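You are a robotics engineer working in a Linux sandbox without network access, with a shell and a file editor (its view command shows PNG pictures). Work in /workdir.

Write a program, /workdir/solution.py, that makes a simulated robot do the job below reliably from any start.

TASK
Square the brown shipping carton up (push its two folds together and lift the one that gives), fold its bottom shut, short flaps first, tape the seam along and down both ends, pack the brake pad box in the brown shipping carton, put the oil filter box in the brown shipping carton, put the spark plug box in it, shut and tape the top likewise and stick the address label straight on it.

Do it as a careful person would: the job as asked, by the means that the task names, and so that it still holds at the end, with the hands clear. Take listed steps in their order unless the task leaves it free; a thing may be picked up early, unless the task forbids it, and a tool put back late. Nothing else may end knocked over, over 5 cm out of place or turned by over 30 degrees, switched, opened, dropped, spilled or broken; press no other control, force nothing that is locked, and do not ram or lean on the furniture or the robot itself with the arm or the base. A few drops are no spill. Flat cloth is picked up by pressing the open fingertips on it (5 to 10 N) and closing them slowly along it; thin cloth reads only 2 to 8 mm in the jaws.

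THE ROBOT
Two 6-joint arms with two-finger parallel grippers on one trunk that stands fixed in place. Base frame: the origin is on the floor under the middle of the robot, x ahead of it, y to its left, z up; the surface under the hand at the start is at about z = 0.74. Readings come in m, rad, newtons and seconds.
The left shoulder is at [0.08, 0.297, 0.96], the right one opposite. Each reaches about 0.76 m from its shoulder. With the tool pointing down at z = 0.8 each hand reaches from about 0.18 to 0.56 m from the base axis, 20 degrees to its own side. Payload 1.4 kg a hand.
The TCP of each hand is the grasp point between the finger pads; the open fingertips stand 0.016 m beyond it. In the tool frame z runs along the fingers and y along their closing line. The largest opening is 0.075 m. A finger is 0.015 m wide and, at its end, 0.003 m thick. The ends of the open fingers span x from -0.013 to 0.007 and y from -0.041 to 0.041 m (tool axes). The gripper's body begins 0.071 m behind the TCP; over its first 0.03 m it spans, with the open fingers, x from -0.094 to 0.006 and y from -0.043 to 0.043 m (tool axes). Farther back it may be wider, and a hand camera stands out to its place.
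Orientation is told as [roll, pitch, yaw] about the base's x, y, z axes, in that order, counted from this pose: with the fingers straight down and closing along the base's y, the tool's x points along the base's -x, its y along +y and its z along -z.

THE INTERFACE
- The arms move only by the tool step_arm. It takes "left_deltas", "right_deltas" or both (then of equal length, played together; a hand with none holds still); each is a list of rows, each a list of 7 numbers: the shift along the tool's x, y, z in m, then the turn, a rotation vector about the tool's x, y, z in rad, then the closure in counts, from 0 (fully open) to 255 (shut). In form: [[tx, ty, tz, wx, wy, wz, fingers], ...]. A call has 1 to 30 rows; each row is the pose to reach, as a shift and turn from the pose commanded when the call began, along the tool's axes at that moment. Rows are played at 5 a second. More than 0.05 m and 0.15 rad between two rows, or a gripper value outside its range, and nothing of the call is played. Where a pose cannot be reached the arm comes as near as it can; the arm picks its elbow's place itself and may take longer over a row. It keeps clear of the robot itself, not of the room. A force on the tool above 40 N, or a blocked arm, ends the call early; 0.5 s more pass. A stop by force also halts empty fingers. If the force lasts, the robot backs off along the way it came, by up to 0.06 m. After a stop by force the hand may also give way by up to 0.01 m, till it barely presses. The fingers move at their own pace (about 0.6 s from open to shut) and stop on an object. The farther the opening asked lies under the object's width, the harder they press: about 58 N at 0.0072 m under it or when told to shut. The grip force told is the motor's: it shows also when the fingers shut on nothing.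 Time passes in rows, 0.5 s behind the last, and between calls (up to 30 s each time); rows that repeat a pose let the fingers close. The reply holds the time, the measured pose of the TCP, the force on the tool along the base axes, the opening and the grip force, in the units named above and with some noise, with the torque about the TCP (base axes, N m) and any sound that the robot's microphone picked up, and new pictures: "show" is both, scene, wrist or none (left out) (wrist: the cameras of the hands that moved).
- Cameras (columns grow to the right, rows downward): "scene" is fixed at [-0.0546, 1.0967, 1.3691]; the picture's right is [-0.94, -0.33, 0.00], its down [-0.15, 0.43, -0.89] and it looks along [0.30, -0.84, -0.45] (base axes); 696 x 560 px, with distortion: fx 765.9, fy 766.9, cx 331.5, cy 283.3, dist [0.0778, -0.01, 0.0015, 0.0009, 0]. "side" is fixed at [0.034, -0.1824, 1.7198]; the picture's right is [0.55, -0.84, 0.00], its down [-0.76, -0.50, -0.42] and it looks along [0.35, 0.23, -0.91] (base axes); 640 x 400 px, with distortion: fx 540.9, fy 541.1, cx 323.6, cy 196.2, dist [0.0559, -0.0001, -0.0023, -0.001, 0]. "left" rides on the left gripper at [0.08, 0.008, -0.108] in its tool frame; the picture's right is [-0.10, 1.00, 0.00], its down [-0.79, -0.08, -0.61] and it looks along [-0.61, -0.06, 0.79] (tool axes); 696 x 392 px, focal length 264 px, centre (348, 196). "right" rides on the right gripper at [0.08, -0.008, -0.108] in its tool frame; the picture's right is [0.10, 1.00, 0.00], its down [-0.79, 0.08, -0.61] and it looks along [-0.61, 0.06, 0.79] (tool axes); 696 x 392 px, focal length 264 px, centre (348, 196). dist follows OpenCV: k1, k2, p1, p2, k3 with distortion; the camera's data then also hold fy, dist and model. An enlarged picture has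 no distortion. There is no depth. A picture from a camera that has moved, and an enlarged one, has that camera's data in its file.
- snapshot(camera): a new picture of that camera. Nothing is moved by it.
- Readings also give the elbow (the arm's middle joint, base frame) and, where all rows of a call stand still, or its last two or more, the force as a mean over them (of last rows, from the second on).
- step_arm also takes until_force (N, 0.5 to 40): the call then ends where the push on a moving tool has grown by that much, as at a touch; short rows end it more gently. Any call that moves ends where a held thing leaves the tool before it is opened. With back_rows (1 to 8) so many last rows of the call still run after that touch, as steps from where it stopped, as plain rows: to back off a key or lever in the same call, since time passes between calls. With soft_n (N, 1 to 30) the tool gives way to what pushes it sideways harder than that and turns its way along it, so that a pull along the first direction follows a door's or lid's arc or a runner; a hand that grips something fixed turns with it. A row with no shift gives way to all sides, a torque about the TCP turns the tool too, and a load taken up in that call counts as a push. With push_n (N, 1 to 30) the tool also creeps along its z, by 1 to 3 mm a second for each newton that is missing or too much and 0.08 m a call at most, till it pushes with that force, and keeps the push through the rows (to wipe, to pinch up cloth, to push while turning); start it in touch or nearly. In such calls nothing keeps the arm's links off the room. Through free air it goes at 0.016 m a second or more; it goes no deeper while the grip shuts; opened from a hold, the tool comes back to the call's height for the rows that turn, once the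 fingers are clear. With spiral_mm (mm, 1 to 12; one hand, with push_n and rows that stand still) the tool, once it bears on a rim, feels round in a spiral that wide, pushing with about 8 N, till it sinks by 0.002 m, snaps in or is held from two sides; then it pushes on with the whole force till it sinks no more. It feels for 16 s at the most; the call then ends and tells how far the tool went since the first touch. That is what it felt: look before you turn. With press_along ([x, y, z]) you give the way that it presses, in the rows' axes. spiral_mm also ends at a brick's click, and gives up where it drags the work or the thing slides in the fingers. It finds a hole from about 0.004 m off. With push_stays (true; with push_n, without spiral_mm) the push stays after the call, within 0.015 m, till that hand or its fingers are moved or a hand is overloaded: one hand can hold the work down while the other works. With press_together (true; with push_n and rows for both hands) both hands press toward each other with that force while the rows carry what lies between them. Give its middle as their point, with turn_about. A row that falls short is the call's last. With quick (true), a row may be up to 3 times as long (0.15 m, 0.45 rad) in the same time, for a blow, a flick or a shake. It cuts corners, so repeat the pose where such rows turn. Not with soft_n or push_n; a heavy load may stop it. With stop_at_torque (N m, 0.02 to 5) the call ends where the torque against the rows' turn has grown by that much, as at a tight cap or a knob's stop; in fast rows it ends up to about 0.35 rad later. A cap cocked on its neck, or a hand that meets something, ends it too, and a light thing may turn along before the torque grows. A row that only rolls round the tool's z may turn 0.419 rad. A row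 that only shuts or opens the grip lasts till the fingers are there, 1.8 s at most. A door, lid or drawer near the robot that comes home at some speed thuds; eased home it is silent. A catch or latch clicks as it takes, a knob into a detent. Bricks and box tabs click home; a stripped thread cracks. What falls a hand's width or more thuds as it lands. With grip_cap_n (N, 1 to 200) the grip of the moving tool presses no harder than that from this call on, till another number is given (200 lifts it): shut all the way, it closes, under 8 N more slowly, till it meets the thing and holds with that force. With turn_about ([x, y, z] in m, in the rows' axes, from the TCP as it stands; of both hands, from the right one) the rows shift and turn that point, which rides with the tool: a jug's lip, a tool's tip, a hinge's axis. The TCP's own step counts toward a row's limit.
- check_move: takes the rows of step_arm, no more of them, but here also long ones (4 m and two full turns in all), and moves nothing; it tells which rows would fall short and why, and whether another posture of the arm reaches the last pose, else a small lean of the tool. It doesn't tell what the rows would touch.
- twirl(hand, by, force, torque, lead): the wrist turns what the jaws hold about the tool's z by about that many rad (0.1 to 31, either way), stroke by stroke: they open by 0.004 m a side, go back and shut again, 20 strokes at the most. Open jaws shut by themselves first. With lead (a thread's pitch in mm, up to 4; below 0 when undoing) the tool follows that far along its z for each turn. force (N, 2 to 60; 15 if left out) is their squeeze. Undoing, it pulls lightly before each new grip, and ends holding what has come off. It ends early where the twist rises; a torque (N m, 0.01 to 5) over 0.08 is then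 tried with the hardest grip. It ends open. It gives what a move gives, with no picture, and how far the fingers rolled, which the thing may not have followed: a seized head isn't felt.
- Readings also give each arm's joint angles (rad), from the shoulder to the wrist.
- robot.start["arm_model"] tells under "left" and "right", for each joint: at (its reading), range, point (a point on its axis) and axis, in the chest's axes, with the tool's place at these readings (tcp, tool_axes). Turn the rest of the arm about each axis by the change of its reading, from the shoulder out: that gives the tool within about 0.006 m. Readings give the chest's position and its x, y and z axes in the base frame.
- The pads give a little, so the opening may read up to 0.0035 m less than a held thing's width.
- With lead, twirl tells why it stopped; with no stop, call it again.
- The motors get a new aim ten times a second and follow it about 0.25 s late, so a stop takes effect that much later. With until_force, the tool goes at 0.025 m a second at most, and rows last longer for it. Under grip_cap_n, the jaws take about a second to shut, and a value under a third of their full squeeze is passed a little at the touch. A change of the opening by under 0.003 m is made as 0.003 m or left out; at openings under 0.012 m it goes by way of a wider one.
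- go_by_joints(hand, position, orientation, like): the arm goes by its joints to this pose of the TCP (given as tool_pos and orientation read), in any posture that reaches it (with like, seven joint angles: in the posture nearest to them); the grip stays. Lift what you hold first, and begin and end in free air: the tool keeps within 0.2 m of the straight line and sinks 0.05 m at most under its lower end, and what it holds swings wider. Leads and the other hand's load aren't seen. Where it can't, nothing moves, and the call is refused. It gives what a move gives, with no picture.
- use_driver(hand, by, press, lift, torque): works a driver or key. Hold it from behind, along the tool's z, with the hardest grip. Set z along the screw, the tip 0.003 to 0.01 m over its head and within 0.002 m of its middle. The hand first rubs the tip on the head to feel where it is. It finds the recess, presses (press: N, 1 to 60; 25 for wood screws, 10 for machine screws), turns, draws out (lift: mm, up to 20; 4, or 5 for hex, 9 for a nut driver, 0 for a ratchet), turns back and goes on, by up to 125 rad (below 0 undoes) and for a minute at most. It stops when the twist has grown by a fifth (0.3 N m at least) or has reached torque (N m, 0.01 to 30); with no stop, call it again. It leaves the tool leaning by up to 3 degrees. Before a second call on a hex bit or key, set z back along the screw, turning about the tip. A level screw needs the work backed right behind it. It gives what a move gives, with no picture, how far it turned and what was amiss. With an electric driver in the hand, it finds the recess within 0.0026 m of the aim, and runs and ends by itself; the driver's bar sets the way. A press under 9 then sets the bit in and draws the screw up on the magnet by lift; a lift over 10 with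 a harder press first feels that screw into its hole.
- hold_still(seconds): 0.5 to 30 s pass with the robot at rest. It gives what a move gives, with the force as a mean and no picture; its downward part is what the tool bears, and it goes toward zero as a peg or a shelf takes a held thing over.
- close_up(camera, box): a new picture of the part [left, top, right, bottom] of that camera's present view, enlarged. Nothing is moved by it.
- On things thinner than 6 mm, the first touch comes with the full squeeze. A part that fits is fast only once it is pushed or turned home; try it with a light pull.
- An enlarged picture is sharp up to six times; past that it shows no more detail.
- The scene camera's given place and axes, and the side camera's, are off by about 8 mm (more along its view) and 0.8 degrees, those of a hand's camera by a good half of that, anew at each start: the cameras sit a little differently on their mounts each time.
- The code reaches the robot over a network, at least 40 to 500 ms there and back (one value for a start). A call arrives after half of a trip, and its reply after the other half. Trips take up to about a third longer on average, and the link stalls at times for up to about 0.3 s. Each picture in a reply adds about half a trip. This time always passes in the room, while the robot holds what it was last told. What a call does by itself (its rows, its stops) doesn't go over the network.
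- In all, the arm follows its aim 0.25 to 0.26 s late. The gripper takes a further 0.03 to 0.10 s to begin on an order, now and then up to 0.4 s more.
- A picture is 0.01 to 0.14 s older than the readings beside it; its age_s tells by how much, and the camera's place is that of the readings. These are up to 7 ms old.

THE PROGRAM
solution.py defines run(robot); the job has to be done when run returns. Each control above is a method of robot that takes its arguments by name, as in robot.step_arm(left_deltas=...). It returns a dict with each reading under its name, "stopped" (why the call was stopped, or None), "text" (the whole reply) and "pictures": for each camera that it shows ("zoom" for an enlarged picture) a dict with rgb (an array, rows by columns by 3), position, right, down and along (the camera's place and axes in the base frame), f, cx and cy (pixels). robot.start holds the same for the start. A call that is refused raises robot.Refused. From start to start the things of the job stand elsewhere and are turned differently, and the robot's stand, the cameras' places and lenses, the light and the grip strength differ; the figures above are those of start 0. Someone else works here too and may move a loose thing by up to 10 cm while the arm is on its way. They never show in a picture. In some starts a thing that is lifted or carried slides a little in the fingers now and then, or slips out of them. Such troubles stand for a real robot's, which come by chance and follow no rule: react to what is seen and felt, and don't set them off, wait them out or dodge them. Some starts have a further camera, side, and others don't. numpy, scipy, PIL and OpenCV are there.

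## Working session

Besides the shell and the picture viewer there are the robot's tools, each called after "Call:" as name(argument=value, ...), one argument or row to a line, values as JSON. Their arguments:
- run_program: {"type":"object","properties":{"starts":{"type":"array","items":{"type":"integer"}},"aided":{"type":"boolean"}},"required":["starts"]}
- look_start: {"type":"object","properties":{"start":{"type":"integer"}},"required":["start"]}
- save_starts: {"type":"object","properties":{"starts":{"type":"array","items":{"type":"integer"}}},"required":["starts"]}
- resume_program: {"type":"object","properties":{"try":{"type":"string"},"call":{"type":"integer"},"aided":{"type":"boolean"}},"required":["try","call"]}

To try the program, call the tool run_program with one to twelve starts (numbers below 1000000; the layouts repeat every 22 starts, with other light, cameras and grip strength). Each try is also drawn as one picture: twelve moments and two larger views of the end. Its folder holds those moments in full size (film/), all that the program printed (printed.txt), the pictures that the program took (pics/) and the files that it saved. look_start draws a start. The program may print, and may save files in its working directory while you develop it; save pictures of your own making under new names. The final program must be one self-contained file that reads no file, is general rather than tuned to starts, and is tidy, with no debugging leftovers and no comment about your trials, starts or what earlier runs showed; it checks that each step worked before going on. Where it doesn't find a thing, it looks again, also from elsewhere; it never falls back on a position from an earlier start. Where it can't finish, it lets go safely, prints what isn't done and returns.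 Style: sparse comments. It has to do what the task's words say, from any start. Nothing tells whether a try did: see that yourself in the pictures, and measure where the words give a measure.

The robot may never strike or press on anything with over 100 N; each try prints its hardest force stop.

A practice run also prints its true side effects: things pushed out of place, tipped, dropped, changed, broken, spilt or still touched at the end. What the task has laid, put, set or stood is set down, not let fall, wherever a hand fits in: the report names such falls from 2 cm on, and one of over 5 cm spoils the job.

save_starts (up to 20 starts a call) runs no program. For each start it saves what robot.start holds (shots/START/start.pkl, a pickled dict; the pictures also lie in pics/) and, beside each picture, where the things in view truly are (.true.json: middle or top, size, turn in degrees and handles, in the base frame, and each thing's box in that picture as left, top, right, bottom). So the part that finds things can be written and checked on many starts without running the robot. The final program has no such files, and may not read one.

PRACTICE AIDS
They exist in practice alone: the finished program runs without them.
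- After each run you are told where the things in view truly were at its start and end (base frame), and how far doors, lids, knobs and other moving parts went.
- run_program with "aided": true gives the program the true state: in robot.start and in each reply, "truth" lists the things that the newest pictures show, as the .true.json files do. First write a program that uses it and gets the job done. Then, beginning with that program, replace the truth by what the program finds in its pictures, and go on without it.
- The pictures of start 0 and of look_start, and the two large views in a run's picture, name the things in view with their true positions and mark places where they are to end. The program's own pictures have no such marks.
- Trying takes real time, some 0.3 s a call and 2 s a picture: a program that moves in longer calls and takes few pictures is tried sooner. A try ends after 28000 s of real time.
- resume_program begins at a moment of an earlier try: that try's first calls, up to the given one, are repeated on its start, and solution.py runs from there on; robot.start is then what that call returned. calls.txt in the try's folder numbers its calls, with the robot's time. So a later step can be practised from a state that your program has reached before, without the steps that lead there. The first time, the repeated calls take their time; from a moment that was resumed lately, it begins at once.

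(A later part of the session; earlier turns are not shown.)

```bash
cd /workdir; cat src/a_geom.py src/b_arm.py src/c_motion.py
```

```text
import itertools
import math
import re

import cv2
import numpy as np
from scipy import ndimage
from scipy.linalg import block_diag
from scipy.sparse.csgraph import dijkstra
from scipy.spatial.transform import Rotation

UP = np.array([0.0, 0.0, 1.0])
DOWN_POSE = np.diag([-1.0, 1.0, -1.0])
SIDES = ("left", "right")
rad = math.radians
deg = math.degrees


def vec(*a):
    return np.array(a, float)


def unit(v):
    v = np.asarray(v, float)
    return v / (np.linalg.norm(v) + 1e-12)


def rot(v):
    return Rotation.from_rotvec(np.asarray(v, float)).as_matrix()


def rotvec(R):
    return Rotation.from_matrix(R).as_rotvec()


def rx(a):
    c, s = math.cos(a), math.sin(a)
    return np.array([[1, 0, 0], [0, c, -s], [0, s, c]])


def ry(a):
    c, s = math.cos(a), math.sin(a)
    return np.array([[c, 0, s], [0, 1, 0], [-s, 0, c]])


def rz(a):
    c, s = math.cos(a), math.sin(a)
    return np.array([[c, -s, 0], [s, c, 0], [0, 0, 1]])


def wrap(a, period=2 * math.pi):
    return (a + period / 2) % period - period / 2


def pose(p=(0, 0, 0), R=None):
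    T = np.eye(4)
    T[:3, 3] = p
    if R is not None:
        T[:3, :3] = R
    return T


def inv(T):
    return pose(-T[:3, :3].T @ T[:3, 3], T[:3, :3].T)


def apply(T, p):
    return np.asarray(p, float) @ T[:3, :3].T + T[:3, 3]


def shifted(T, d):
    return pose(T[:3, 3] + d, T[:3, :3])


def turned(T, point, turn):
    R = rot(turn)
    return pose(point + R @ (T[:3, 3] - point), R @ T[:3, :3])


def blend(A, B, t):
    return pose(A[:3, 3] + t * (B[:3, 3] - A[:3, 3]), rot(t * rotvec(B[:3, :3] @ A[:3, :3].T)) @ A[:3, :3])


def gap(A, B):
    return np.linalg.norm(A[:3, 3] - B[:3, 3]), np.linalg.norm(rotvec(B[:3, :3] @ A[:3, :3].T))


def axes(z, x=None, y=None):
    z = unit(z)
    if y is None:
        y = np.cross(z, x)
    y = unit(y - z * np.dot(y, z))
    return np.column_stack([np.cross(y, z), y, z])


def down(yaw=0.0, pitch=0.0):
    """Fingers down, turned by yaw; a positive pitch lifts them away from the camera's side."""
    return rz(yaw) @ ry(-pitch) @ DOWN_POSE


def heading(angle):
    return vec(math.cos(angle), math.sin(angle), 0)


def azimuth(v):
    return math.atan2(v[1], v[0])


def choose(options, merits_of, enough=1.0):
    """The earliest option whose worst merit is about the best, and that merit."""
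    best = None, -math.inf
    for option in options:
        worst = enough
        for merit in merits_of(option):
            worst = min(worst, merit)
            if worst < best[1] + 0.01:
                break
        else:
            best = option, worst
        if best[1] >= enough:
            break
    return best


# ---------------------------------------------------------------- kinematics

BASE = {"left": vec(0.06, 0.3, 0.96), "right": vec(0.06, -0.3, 0.96)}
SIGN = {"left": 1.0, "right": -1.0}
OTHER = {"left": "right", "right": "left"}
UPPER, FORE, FORE_BEND = 0.264, math.hypot(0.245, 0.06), math.atan2(0.06, 0.245)
WRIST, HAND, OFFSET = 0.074, 0.1663, 0.044
LOW = vec(-2.583, -1.536, 0.035, -1.536, 0.035, -2.059)
HIGH = vec(3.019, 2.059, 3.054, 1.536, 3.107, 2.059)
SLOWNESS = vec(2.0, 1.8, 1.8, 1.4, 1.4, 1.3)
TIP = vec(-0.002, 0, 0.016)
REST = {"left": pose((0.3, 0.36, 1.0), down(rad(-45), 0.1)), "right": pose((0.3, -0.4, 1.0), down(rad(40), 0.1))}


def links(side, q):
    """Shoulder, elbow, wrist and hand joints, the hand joint's axis and the tool's pose, for rows of joint angles."""
    q = np.atleast_2d(q)
    s = SIGN[side]
    yaw, fore = -s * q[:, 0], q[:, 1] + q[:, 2] - FORE_BEND
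    pitch = q[:, 1] + q[:, 2] + q[:, 3] - math.pi

    def leaning(a):
        return np.stack([np.sin(a) * np.cos(yaw), np.sin(a) * np.sin(yaw), np.cos(a)], -1)

    shoulder = BASE[side] + 0.02 * leaning(0 * yaw + math.pi / 2)
    elbow = shoulder + UPPER * leaning(q[:, 1])
    wrist = elbow + FORE * leaning(fore)
    cross = wrist - WRIST * leaning(pitch)
    R = Rotation.from_euler("ZYX", np.stack([yaw, pitch, s * (q[:, 4] - math.pi / 2)], -1))
    R = (R * Rotation.from_euler("z", s * q[:, 5:6])).as_matrix()
    T = np.tile(np.eye(4), (len(q), 1, 1))
    T[:, :3, :3] = R @ DOWN_POSE
    T[:, :3, 3] = cross + R @ vec(-OFFSET, 0, -HAND)
    return shoulder, elbow, wrist, cross, leaning(pitch + math.pi / 2), T


def tool(side, q):
    return links(side, q)[-1][0]


def solve(side, T):
    """Joint angles for a tool pose, and how far (rad) they stay inside the arm's limits."""
    s = SIGN[side]
    R = T[:3, :3]
    c = T[:3, 3] - OFFSET * R[:, 0] - HAND * R[:, 2] - BASE[side]
    yaw = math.atan2(c[1], c[0])
    M = rz(-yaw) @ R @ DOWN_POSE
    pitch = math.atan2(M[0, 2], M[2, 2])
    roll = -math.asin(max(-1.0, min(1.0, M[1, 2])))
    spin = math.atan2(M[1, 0], M[1, 1])
    r = math.hypot(c[0], c[1]) - 0.02 + WRIST * math.sin(pitch)
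    h = c[2] + WRIST * math.cos(pitch)
    d = math.hypot(r, h)
    cosine = (d * d - UPPER ** 2 - FORE ** 2) / (2 * UPPER * FORE)
    bend = math.acos(max(-1.0, min(1.0, cosine)))
    lean = math.atan2(r, h) - math.atan2(FORE * math.sin(bend), UPPER + FORE * math.cos(bend))
    elbow = bend + FORE_BEND
    q = vec(-s * yaw, lean, elbow, wrap(pitch - lean - elbow + math.pi), math.pi / 2 + s * roll, s * spin)
    return q, min((q - LOW).min(), (HIGH - q).min(), (UPPER + FORE - d) * 12)


def jacobian(side, q):
    """How the TCP shifts and turns with each joint."""
    T = links(side, q + 1e-5 * np.eye(7, 6, -1))[-1]
    D = T[1:, :3, :3] @ T[0, :3, :3].T
    return np.vstack([(T[1:, :3, 3] - T[0, :3, 3]).T, D[:, 2, 1], D[:, 0, 2], D[:, 1, 0]]) / 1e-5


# Readings are off by joint offsets, a shift and a tilt of the base, and the sag of shoulder and wrist; least so at the hub.
HUB = {side: vec(0.43, 0.33 * SIGN[side], 1.05) for side in SIDES}
HUB_SHIFT = {side: jacobian(side, solve(side, pose(HUB[side], down(-0.4 * SIGN[side])))[0])[:3] for side in SIDES}
USUAL_FLAWS = vec(0, 0, 0, 0, 0, 0, 0, 0, 0, 0, -0.0115, 0.01, 0.018)
FLAW_SPREAD = vec(0.008, 0.003, 0.007, 0.038, 0.024, 0.036, 0.002, 0.001, 0.001, 0.003, 0.004, 0.005, 0.005)


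def flawed(side, q, flaws):
    """The base's displacement and the joints' offsets that stand between these readings and the true pose."""
    shoulder, _, wrist, _, axis, _ = links(side, q)
    sag = vec(0, flaws[11] * (np.linalg.norm((wrist - shoulder)[0, :2]) - 0.35), 0, flaws[12] * axis[0, 2], 0, 0)
    return turned(pose(flaws[6:9] - HUB_SHIFT[side] @ flaws[:6]), HUB[side], (*flaws[9:11], 0)), flaws[:6] + sag


def true_tool(side, q, flaws):
    base, offsets = flawed(side, q, flaws)
    return base @ tool(side, q + offsets)


def tip_at(point, R, at=TIP):
    return pose(point - R @ at, R)


def eased(side, T):
    """The pose, leant toward the shoulder just enough for the wrist to reach it."""
    axis = np.cross(UP, unit((BASE[side] - T[:3, 3]) * (1, 1, 0)))
    options = [turned(T, T[:3, 3], angle * axis) for angle in np.arange(0, 0.6, 0.05)]
    return max(options, key=lambda P: min(solve(side, P)[1], 0.1))


# ---------------------------------------------------------------- shapes and free paths

TABLE = 0.74
FINGER = np.array([(-0.006, 0.003, 0.013, 0.003), (0.003, 0.003, 0.013, 0.003),
                   (-0.008, 0.004, 0.003, 0.004), (0.002, 0.004, 0.003, 0.004),
                   (-0.009, 0.006, -0.01, 0.006), (0, 0.006, -0.01, 0.006),
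                   (-0.012, 0.009, -0.024, 0.009), (-0.003, 0.009, -0.024, 0.009),
                   (-0.018, 0.013, -0.04, 0.013), (-0.007, 0.013, -0.04, 0.013),
                   (-0.035, 0.016, -0.056, 0.016), (-0.01, 0.016, -0.056, 0.016)]
                  + [(x, y, -0.068, 0.011) for x in (-0.083, -0.06, -0.035, -0.005) for y in (0.011, 0.028)])
PALM = np.array([(x, y, -0.084, 0.014) for x in np.linspace(-0.08, -0.008, 4) for y in np.linspace(-0.032, 0.032, 4)]
                + [(-OFFSET, 0, z, 0.032) for z in (-0.115, -0.145, -0.175)]
                + [(-0.083, 0, -0.11, 0.015), (0.087, 0, -0.117, 0.025)]
                + [(x, 0, -0.126, 0.009) for x in (0.005, 0.025, 0.045, 0.065)])
FIXED = {"table": (pose((0.8, 0, TABLE - 0.5)), vec(0.7, 1.2, 0.5)),
         "platform": (pose((-0.05, 0, 0.845)), vec(0.215, 0.44, 0.035)),
         "post": (pose((-0.02, 0, 1.3)), vec(0.05, 0.05, 0.45)),
         "left base": (pose((0.06, 0.3, 0.93)), vec(0.055, 0.05, 0.07)),
         "right base": (pose((0.06, -0.3, 0.93)), vec(0.055, 0.05, 0.07))}


def hand_balls(width):
    finger = FINGER + (0, width / 2, 0, 0)
    return np.vstack([finger, finger * (1, -1, 1, 1), PALM])


def poking(point, R, way, width=0.0):
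    """The tool pose whose fingertips meet, at this point, a surface that lies across the way."""
    balls = hand_balls(width)
    balls = balls[balls[:, 2] > 0.01]
    weights = np.exp(balls[:, :3] @ (way @ R) / 0.002)
    return tip_at(point - 0.003 * way, R, weights @ balls[:, :3] / weights.sum())


def arm_balls(side, q, carried, whole=False):
    """Centres and radii of balls that cover the arm and the balls that ride with the tool."""
    shoulder, elbow, wrist, cross, axis, T = links(side, q)
    P = [cross + 0.06 * axis, (cross + wrist) / 2 + 0.035 * axis, wrist]
    P += [elbow + t * (wrist - elbow) for t in (0, 0.2, 0.4, 0.6, 0.8)]
    radii = [0.038, 0.035, 0.038, 0.048, 0.043, 0.038, 0.035, 0.035]
    if whole:
        P += [shoulder + t * (elbow - shoulder) for t in (0.2, 0.4, 0.6, 0.8)]
        radii += [0.04] * 4
    hand = carried[:, :3] @ T[:, :3, :3].transpose(0, 2, 1) + T[:, None, :3, 3]
    return np.concatenate([hand, np.stack(P, 1)], 1), np.r_[carried[:, 3], radii]


def box_distance(points, box):
    T, half = box
    out = np.abs(T[:3, :3].T @ (points - T[:3, 3]).reshape(-1, 3).T) - half[:, None]
    return (np.sqrt((np.maximum(out, 0) ** 2).sum(0)) + np.minimum(out.max(0), 0)).reshape(points.shape[:-1])


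def ball_distance(points, radii, others, other_radii):
    square = (points ** 2).sum(-1)[..., None] + (others ** 2).sum(-1)[..., None, :] - 2 * points @ others.swapaxes(-1, -2)
    return (np.sqrt(np.abs(square)) - radii[:, None] - other_radii).min((-1, -2))


def duration(q0, q1):
    return float(np.linalg.norm((q1 - q0) * SLOWNESS))


def between(q0, q1):
    return q0 + np.linspace(0, 1, 2 + int(duration(q0, q1) / 0.09))[:, None] * (q1 - q0)


def free_path(side, q0, q1, room):
    """Joint waypoints round the obstacles; room gives the distance to each of them for rows of joint angles."""
    ends = room(np.array([q0, q1]))
    if ends[1].min() < -0.004:
        return None
    rng = np.random.default_rng(0)

    def clearance(a, b):
        Q = between(a, b)
        distances = room(Q)
        excused = np.minimum(*(end - 0.004 + 0.025 * np.abs(Q - q).sum(1)[:, None] ** 2 for end, q in zip(ends, (q0, q1))))
        return np.where(distances > excused, 1, distances).min()

    def roomy(poses, margin):
        Q = np.array([q for q, slack in (solve(side, T) for T in poses) if slack > 0.06]).reshape(-1, 6)
        return list(Q[room(Q).min(1) > margin]) if len(Q) else []

    ways = [unit(way) for way in itertools.product((0, -1, 1), (0, -1, 1), (1, 0)) if any(way)]
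    for margin in (0.035, 0.027, 0.018, 0.01):
        if clearance(q0, q1) > margin:
            return [q0, q1]
        nodes, edges = [q0, q1, *roomy([REST[side]], margin)], {(0, 1): False}
        for k, T in enumerate((tool(side, q0), tool(side, q1))):
            near = roomy([*links(side, nodes[k] + rng.normal(0, 0.2, (40, 6)))[-1],
                          *(shifted(T, reach * way) for reach in (0.05, 0.1, 0.16) for way in (*ways, -T[:3, 2]))], margin + 0.005)
            for q in itertools.islice((q for q in near[::-1] if clearance(nodes[k], q) > margin), 8):
                edges[k, len(nodes)] = True
                nodes.append(q)
        for _ in range(3):
            cost = np.linalg.norm((np.array(nodes)[:, None] - nodes) * SLOWNESS, axis=2) + 0.3
            for k in np.flatnonzero(ends.min(1) < margin):
                cost[k] = cost[:, k] = [cost[k, j] * edges.get((k, j), False) for j in range(len(nodes))]
            for edge, free in edges.items():
                cost[edge] = cost[edge[::-1]] = cost[edge] * free
            for _ in range(70):
                before = dijkstra(cost, indices=1, return_predecessors=True)[1]
                if before[0] < 0:
                    break
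                path = [0]
                while path[-1] != 1:
                    path.append(before[path[-1]])
                for edge in map(tuple, map(sorted, itertools.pairwise(path))):
                    if edge not in edges:
                        edges[edge] = clearance(nodes[edge[0]], nodes[edge[1]]) > margin
                    if not edges[edge]:
                        cost[edge] = cost[edge[::-1]] = 0
                        break
                else:
                    return [nodes[i] for i in path]
            middles = links(side, q0 + rng.uniform(0, 1, (50, 1)) * (q1 - q0))[-1]
            nodes += roomy([pose(T[:3, 3] + rng.normal((0, 0.04 * SIGN[side], 0.1), 0.07), rot(rng.normal(0, 0.15, 3)) @ T[:3, :3])
                            for T in middles], margin + 0.02)[:10]
    return None


# ---------------------------------------------------------------- moving the soft arms

GAIN = vec(80, 80, 80, 10, 10, 10)
BAND = np.radians([0.2, 1.15, 0.9, 0.7, 0.6, 0.55])
LEVER = vec(0.4, 0.4, 0.35, 0.25, 0.18, 0.1)
FLEX = 0.06
OPEN, SHUT = 0.075, 0.0


class Failed(Exception):
    pass


class Arm:
    """One arm's readings and aim; commands lead the aim by the joints' friction and by their give under load."""

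    def __init__(self, side):
        self.side = side
        self.lead, self.trim, self.strain, self.flaws = np.zeros(6), np.zeros(6), np.zeros(6), USUAL_FLAWS
        self.push, self.opening, self.known = np.zeros(3), OPEN, False
        self.let_go()

    def let_go(self):
        self.carried, self.weight, self.weight_at, self.push_at = np.zeros((0, 4)), 0.0, TIP, TIP

    def read(self, reply):
        side = self.side
        R = Rotation.from_euler("xyz", reply[side + "_orientation"]).as_matrix() @ DOWN_POSE
        self.told, self.joints = pose(reply[side + "_tool_pos"], R), np.delete(reply[side + "_joint angles"], 2)
        self.force, self.width = vec(*reply[side + "_wrist_force"]), reply[side + "_grip_width"]
        self.locate()

    def locate(self):
        self.pose = true_tool(self.side, self.joints - FLEX * self.strain, self.flaws)
        self.q = solve(self.side, self.pose)[0]

    def rest_at(self, command):
        self.command, self.aim, self.aim_q = command, self.pose, self.q
        self.lead, self.trim, self.push = np.zeros(6), np.zeros(6), np.zeros(3)

    def command_for(self, T, push):
        q = solve(self.side, T)[0]
        self.lead = np.clip(self.lead + (q - self.aim_q) / 0.004, -1, 1)
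        self.aim, self.aim_q = T, q
        R, lift = T[:3, :3], self.weight * UP
        wrench = np.r_[push + lift, np.cross(R @ self.push_at, push) + np.cross(R @ self.weight_at, lift)]
        self.strain = jacobian(self.side, q).T @ wrench / GAIN
        base, offsets = flawed(self.side, q, self.flaws)
        q = solve(self.side, inv(base) @ T)[0] - offsets + self.lead * BAND + self.trim + (1 + FLEX) * self.strain
        return tool(self.side, np.clip(q, np.maximum(LOW, (-9, -9, 0.35, -9, -9, -9)) + 0.02, HIGH - 0.02))

    def miss(self, along=None):
        if along is not None:
            return abs((self.tip - apply(self.aim, TIP)) @ along)
        distance, angle = gap(self.aim, self.pose)
        return max(distance, angle / 8)

    def correct(self, tolerance):
        error, offset = self.aim_q - self.q, self.lead * BAND + self.trim
        way = np.sign(error)
        driven = (offset + error) * way > 0.3 * BAND
        wanted = np.where(driven, offset + error + 0.05 * way * BAND, 0.7 * way * BAND)
        offset = np.where(np.abs(error) * LEVER > tolerance, wanted, offset)
        self.lead = np.clip(offset / BAND, -1, 1)
        self.trim = np.clip(offset - self.lead * BAND, -0.06, 0.06)

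    def balls(self, width=None):
        return np.vstack([hand_balls(max(self.width, self.opening) if width is None else width), self.carried])

    @property
    def tip(self):
        return apply(self.pose, TIP)


class Body:
    def __init__(self, robot):
        self.robot = robot
        self.arm = {side: Arm(side) for side in SIDES}
        self.left, self.right = self.arm["left"], self.arm["right"]
        self.boxes, self.heard = dict(FIXED), []
        for arm in self.arm.values():
            arm.read(robot.start)
            arm.rest_at(arm.told)

    def call(self, name, **args):
        reply = getattr(self.robot, name)(**args)
        self.heard += [sound for line in re.findall(r"heard: (.*)", reply["text"]) for sound in line.split(", ")]
        if "left_tool_pos" in reply:
            for arm in self.arm.values():
                arm.read(reply)
        return reply

    def home(self, side):
        """Makes the arm's commanded pose known by sending it, by its joints, to where it is; returns that pose."""
        arm = self.arm[side]
        T = arm.told
        angles = Rotation.from_matrix(T[:3, :3] @ DOWN_POSE).as_euler("xyz")
        try:
            self.call("go_by_joints", hand=side, position=T[:3, 3].tolist(), orientation=angles.tolist(),
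                      like=np.insert(arm.joints, 2, 0).tolist())
            arm.known = True
        except self.robot.Refused:
            arm.known = False
        return T

    def room(self, side, ignore=(), width=None, other=None, alone=False, extra=()):
        """A function that gives the arm's distance to each obstacle for rows of joint angles."""
        boxes = [box for name, box in self.boxes.items() if not name.startswith(tuple(ignore))] + list(extra)
        mate = self.arm[OTHER[side]]
        others, other_radii = arm_balls(mate.side, mate.aim_q if other is None else other, mate.balls(), whole=True)
        carried = self.arm[side].balls(width)

        def distances(Q):
            points, radii = arm_balls(side, Q, carried)
            out = [(box_distance(points, box) - radii).min(1) for box in boxes]
            return np.stack(out if alone else out + [ball_distance(points, radii, others, other_radii)], 1)
        return distances

    def merit(self, side, poses, ignore=(), width=None, alone=True, extra=()):
        """How well poses suit the arm: 1 with ample room and reach, below 0 where they are impossible."""
        solved = [solve(side, T) for T in poses]
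        slack = min(s for _, s in solved) / 0.35
        if slack < 0:
            return slack - 1
        return min(1.0, slack, self.room(side, ignore, width, alone=alone, extra=extra)(np.array([q for q, _ in solved])).min() / 0.025)

    def best(self, side, options, poses_of, also=lambda option: 1, **room):
        """The earliest of the options whose poses suit the arm about best."""
        merits = [min(self.merit(side, poses_of(option), **room), also(option)) - 0.002 * k for k, option in enumerate(options)]
        k = int(np.argmax(merits))
        return options[k], merits[k]

    def play(self, rows, hold, pushes=None, **args):
        """Plays aims row by row; returns False if a touch that was asked for ended them."""
        commands = {}
        for side, aims in rows.items():
            arm = self.arm[side]
            start, arm.push = arm.push, (pushes or {}).get(side, arm.push)
            commands[side] = [arm.command] + [arm.command_for(T, start + (arm.push - start) * (k + 1) / len(aims))
                                              for k, T in enumerate(aims)]
        fine = {side: [] for side in rows}
        for k in range(len(next(iter(rows.values())))):
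            gaps = np.array([gap(c[k], c[k + 1]) for c in commands.values()])
            n = max(1, math.ceil((gaps / (0.049, 0.147)).max()))
            for side, c in commands.items():
                fine[side] += [blend(c[k], c[k + 1], (i + 1) / n) for i in range(n)]
        fine = {side: c + c[-1:] * hold for side, c in fine.items()}
        excuses = 4
        while any(fine.values()):
            done = min(30, *map(len, fine.values()))
            for side, c in fine.items():
                arm = self.arm[side]
                closure = round(255 * (1 - arm.opening / OPEN))
                args[side + "_deltas"] = [[*D[:3, 3].tolist(), *rotvec(D[:3, :3]).tolist(), closure] for D in inv(arm.command) @ c[:done]]
                arm.command = c[done - 1]
            reply = self.call("step_arm", **args)
            why = reply["stopped"] or next((line for line in reply["text"].splitlines() if "out of reach" in line), None)
            if why is None:
                fine = {side: c[done:] for side, c in fine.items()}
                continue
            for side in rows:
                self.arm[side].command = self.arm[side].told if reply["stopped"] else self.home(side)
            # Open fingers that come off a surface count as having lost it; then, as after a short row, the other rows still apply.
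            harmless = not reply["stopped"] or ("left the tool" in why and not any(len(self.arm[side].carried) for side in rows if side + " hand" in why))
            excuses -= 1
            if not harmless or excuses < 0:
                for side in rows:
                    self.arm[side].rest_at(self.arm[side].command)
                if "until_force" in args and "as much as was asked" in why:
                    return False
                raise Failed(why)
            row = int(re.search(r"row (\d+)", why)[1]) - bool(reply["stopped"])
            fine = {side: [blend(self.arm[side].command, T, t) for T in c[row:row + 1] for t in (0.25, 0.5, 0.75)] + c[row:] for side, c in fine.items()}
        return True

    def move(self, left=None, right=None, speed=0.12, spin=0.6, hold=0, grip=None, push=None, rows=1, **args):
        """Straight moves through poses, for one hand or for both in step."""
        paths = {side: p if isinstance(p, list) else [p] for side, p in zip(SIDES, (left, right)) if p is not None}
        for side in [*(grip or {}), *(push or {})]:
            paths.setdefault(side, [self.arm[side].aim])
            self.arm[side].opening = (grip or {}).get(side, self.arm[side].opening)
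        aims = {side: [self.arm[side].aim] for side in paths}
        for k in range(max(len(p) for p in paths.values())):
            legs = {side: (aims[side][-1], p[min(k, len(p) - 1)]) for side, p in paths.items()}
            n = max(rows, math.ceil(5 * (np.array([gap(*leg) for leg in legs.values()]) / (speed, spin)).max() - 1e-6))
            for side, leg in legs.items():
                aims[side] += [blend(*leg, (i + 1) / n) for i in range(n)]
        return self.play({side: a[1:] for side, a in aims.items()}, hold, push, **args)

    def touch(self, side, way, force=7):
        """Moves by at most the way until the hand meets something; tells whether it did."""
        return not self.move(**{side: shifted(self.arm[side].aim, way)}, speed=0.025, hold=1, until_force=force)

    def grip(self, side, opening, force=200):
        self.move(grip={side: opening}, hold=4, grip_cap_n=force)
        return self.arm[side].width

    def settle(self, *sides, tolerance=0.003, along=None, tries=3):
        """Works off what the joints' friction has left between the aim and the hand."""
        for _ in range(tries):
            off = [self.arm[side] for side in sides if self.arm[side].miss(along) > tolerance]
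            if not off:
                return
            for arm in off:
                arm.correct(tolerance / 3)
            self.move(**{arm.side: arm.aim for arm in off}, hold=1)

    def go(self, left=None, right=None, grip=None, ignore=(), settle=True):
        """Takes one hand or both through free air to their poses; fingers shut before the way and open after it."""
        goals = {side: solve(side, T)[0] for side, T in zip(SIDES, (left, right)) if T is not None}
        shutting, opening = ({side: width for side, width in (grip or {}).items() if sign * (width - self.arm[side].opening) > 0} for sign in (-1, 1))
        for side in goals:
            if not self.arm[side].known:
                self.arm[side].rest_at(self.home(side))
        if shutting:
            self.move(grip=shutting, hold=2)
        for part in self.plan(goals, ignore):
            self.follow(part, ignore)
        if opening:
            self.move(grip=opening, hold=2)
        if settle:
            self.settle(*goals)

    def rest(self, *sides):
        self.go(**{side: REST[side] for side in sides or SIDES}, settle=False)

    def plan(self, goals, ignore):
        """Paths to play one after the other; an arm that is in the way draws back first."""
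        parts = self.paths(goals, ignore)
        for side in () if parts else sorted((s for s in SIDES if not self.arm[s].push.any()), key=goals.__contains__):
            for part in self.paths({side: solve(side, REST[side])[0]}, ignore):
                yield part
            parts = self.paths(goals, ignore)
            if parts:
                break
        if not parts:
            raise Failed("no free path for the arms")
        yield from parts

    def paths(self, goals, ignore):
        for order in itertools.permutations(goals):
            paths, other = {}, None
            for side in order:
                paths[side] = free_path(side, self.arm[side].aim_q, goals[side], self.room(side, ignore, other=other))
                other = goals[side]
            if all(paths.values()):
                if len(paths) == 2:
                    balls = [arm_balls(s, self.sample(paths[s], np.linspace(0, 1, 30)), self.arm[s].balls(), whole=True) for s in SIDES]
                    apart = ball_distance(*balls[0], *balls[1])
                    if apart.min() > min(0.04, apart[0], apart[-1]) - 0.003:
                        return [paths]
                return [{side: paths[side]} for side in order]
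        return []

    @staticmethod
    def sample(path, shares):
        time = np.cumsum([0] + [duration(a, b) + 1e-6 for a, b in zip(path, path[1:])])
        return np.stack([np.interp(shares * time[-1], time, column) for column in np.array(path).T], 1)

    def follow(self, paths, ignore):
        """Plays joint paths, the slower the nearer they pass by something."""
        shares, rows = np.linspace(0, 1, 41), np.zeros(40)
        for side, path in paths.items():
            Q = self.sample(path, shares)
            pace = np.clip(ndimage.minimum_filter1d(self.room(side, ignore, alone=True)(Q).min(1), 5)[1:] / 0.06, 0.3, 1)
            steps = np.array([gap(A, B) for A, B in itertools.pairwise(links(side, Q)[-1])])
            rows = np.maximum(rows, (steps / (0.044, 0.13)).max(1) / pace + 1e-6)
            self.arm[side].trim = np.zeros(6)
        at = np.interp(np.linspace(0, rows.sum(), math.ceil(rows.sum()) + 1)[1:], np.r_[0, rows.cumsum()], shares)
        return self.play({side: list(links(side, self.sample(path, at))[-1]) for side, path in paths.items()},
                         1, {side: np.zeros(3) for side in paths})
```

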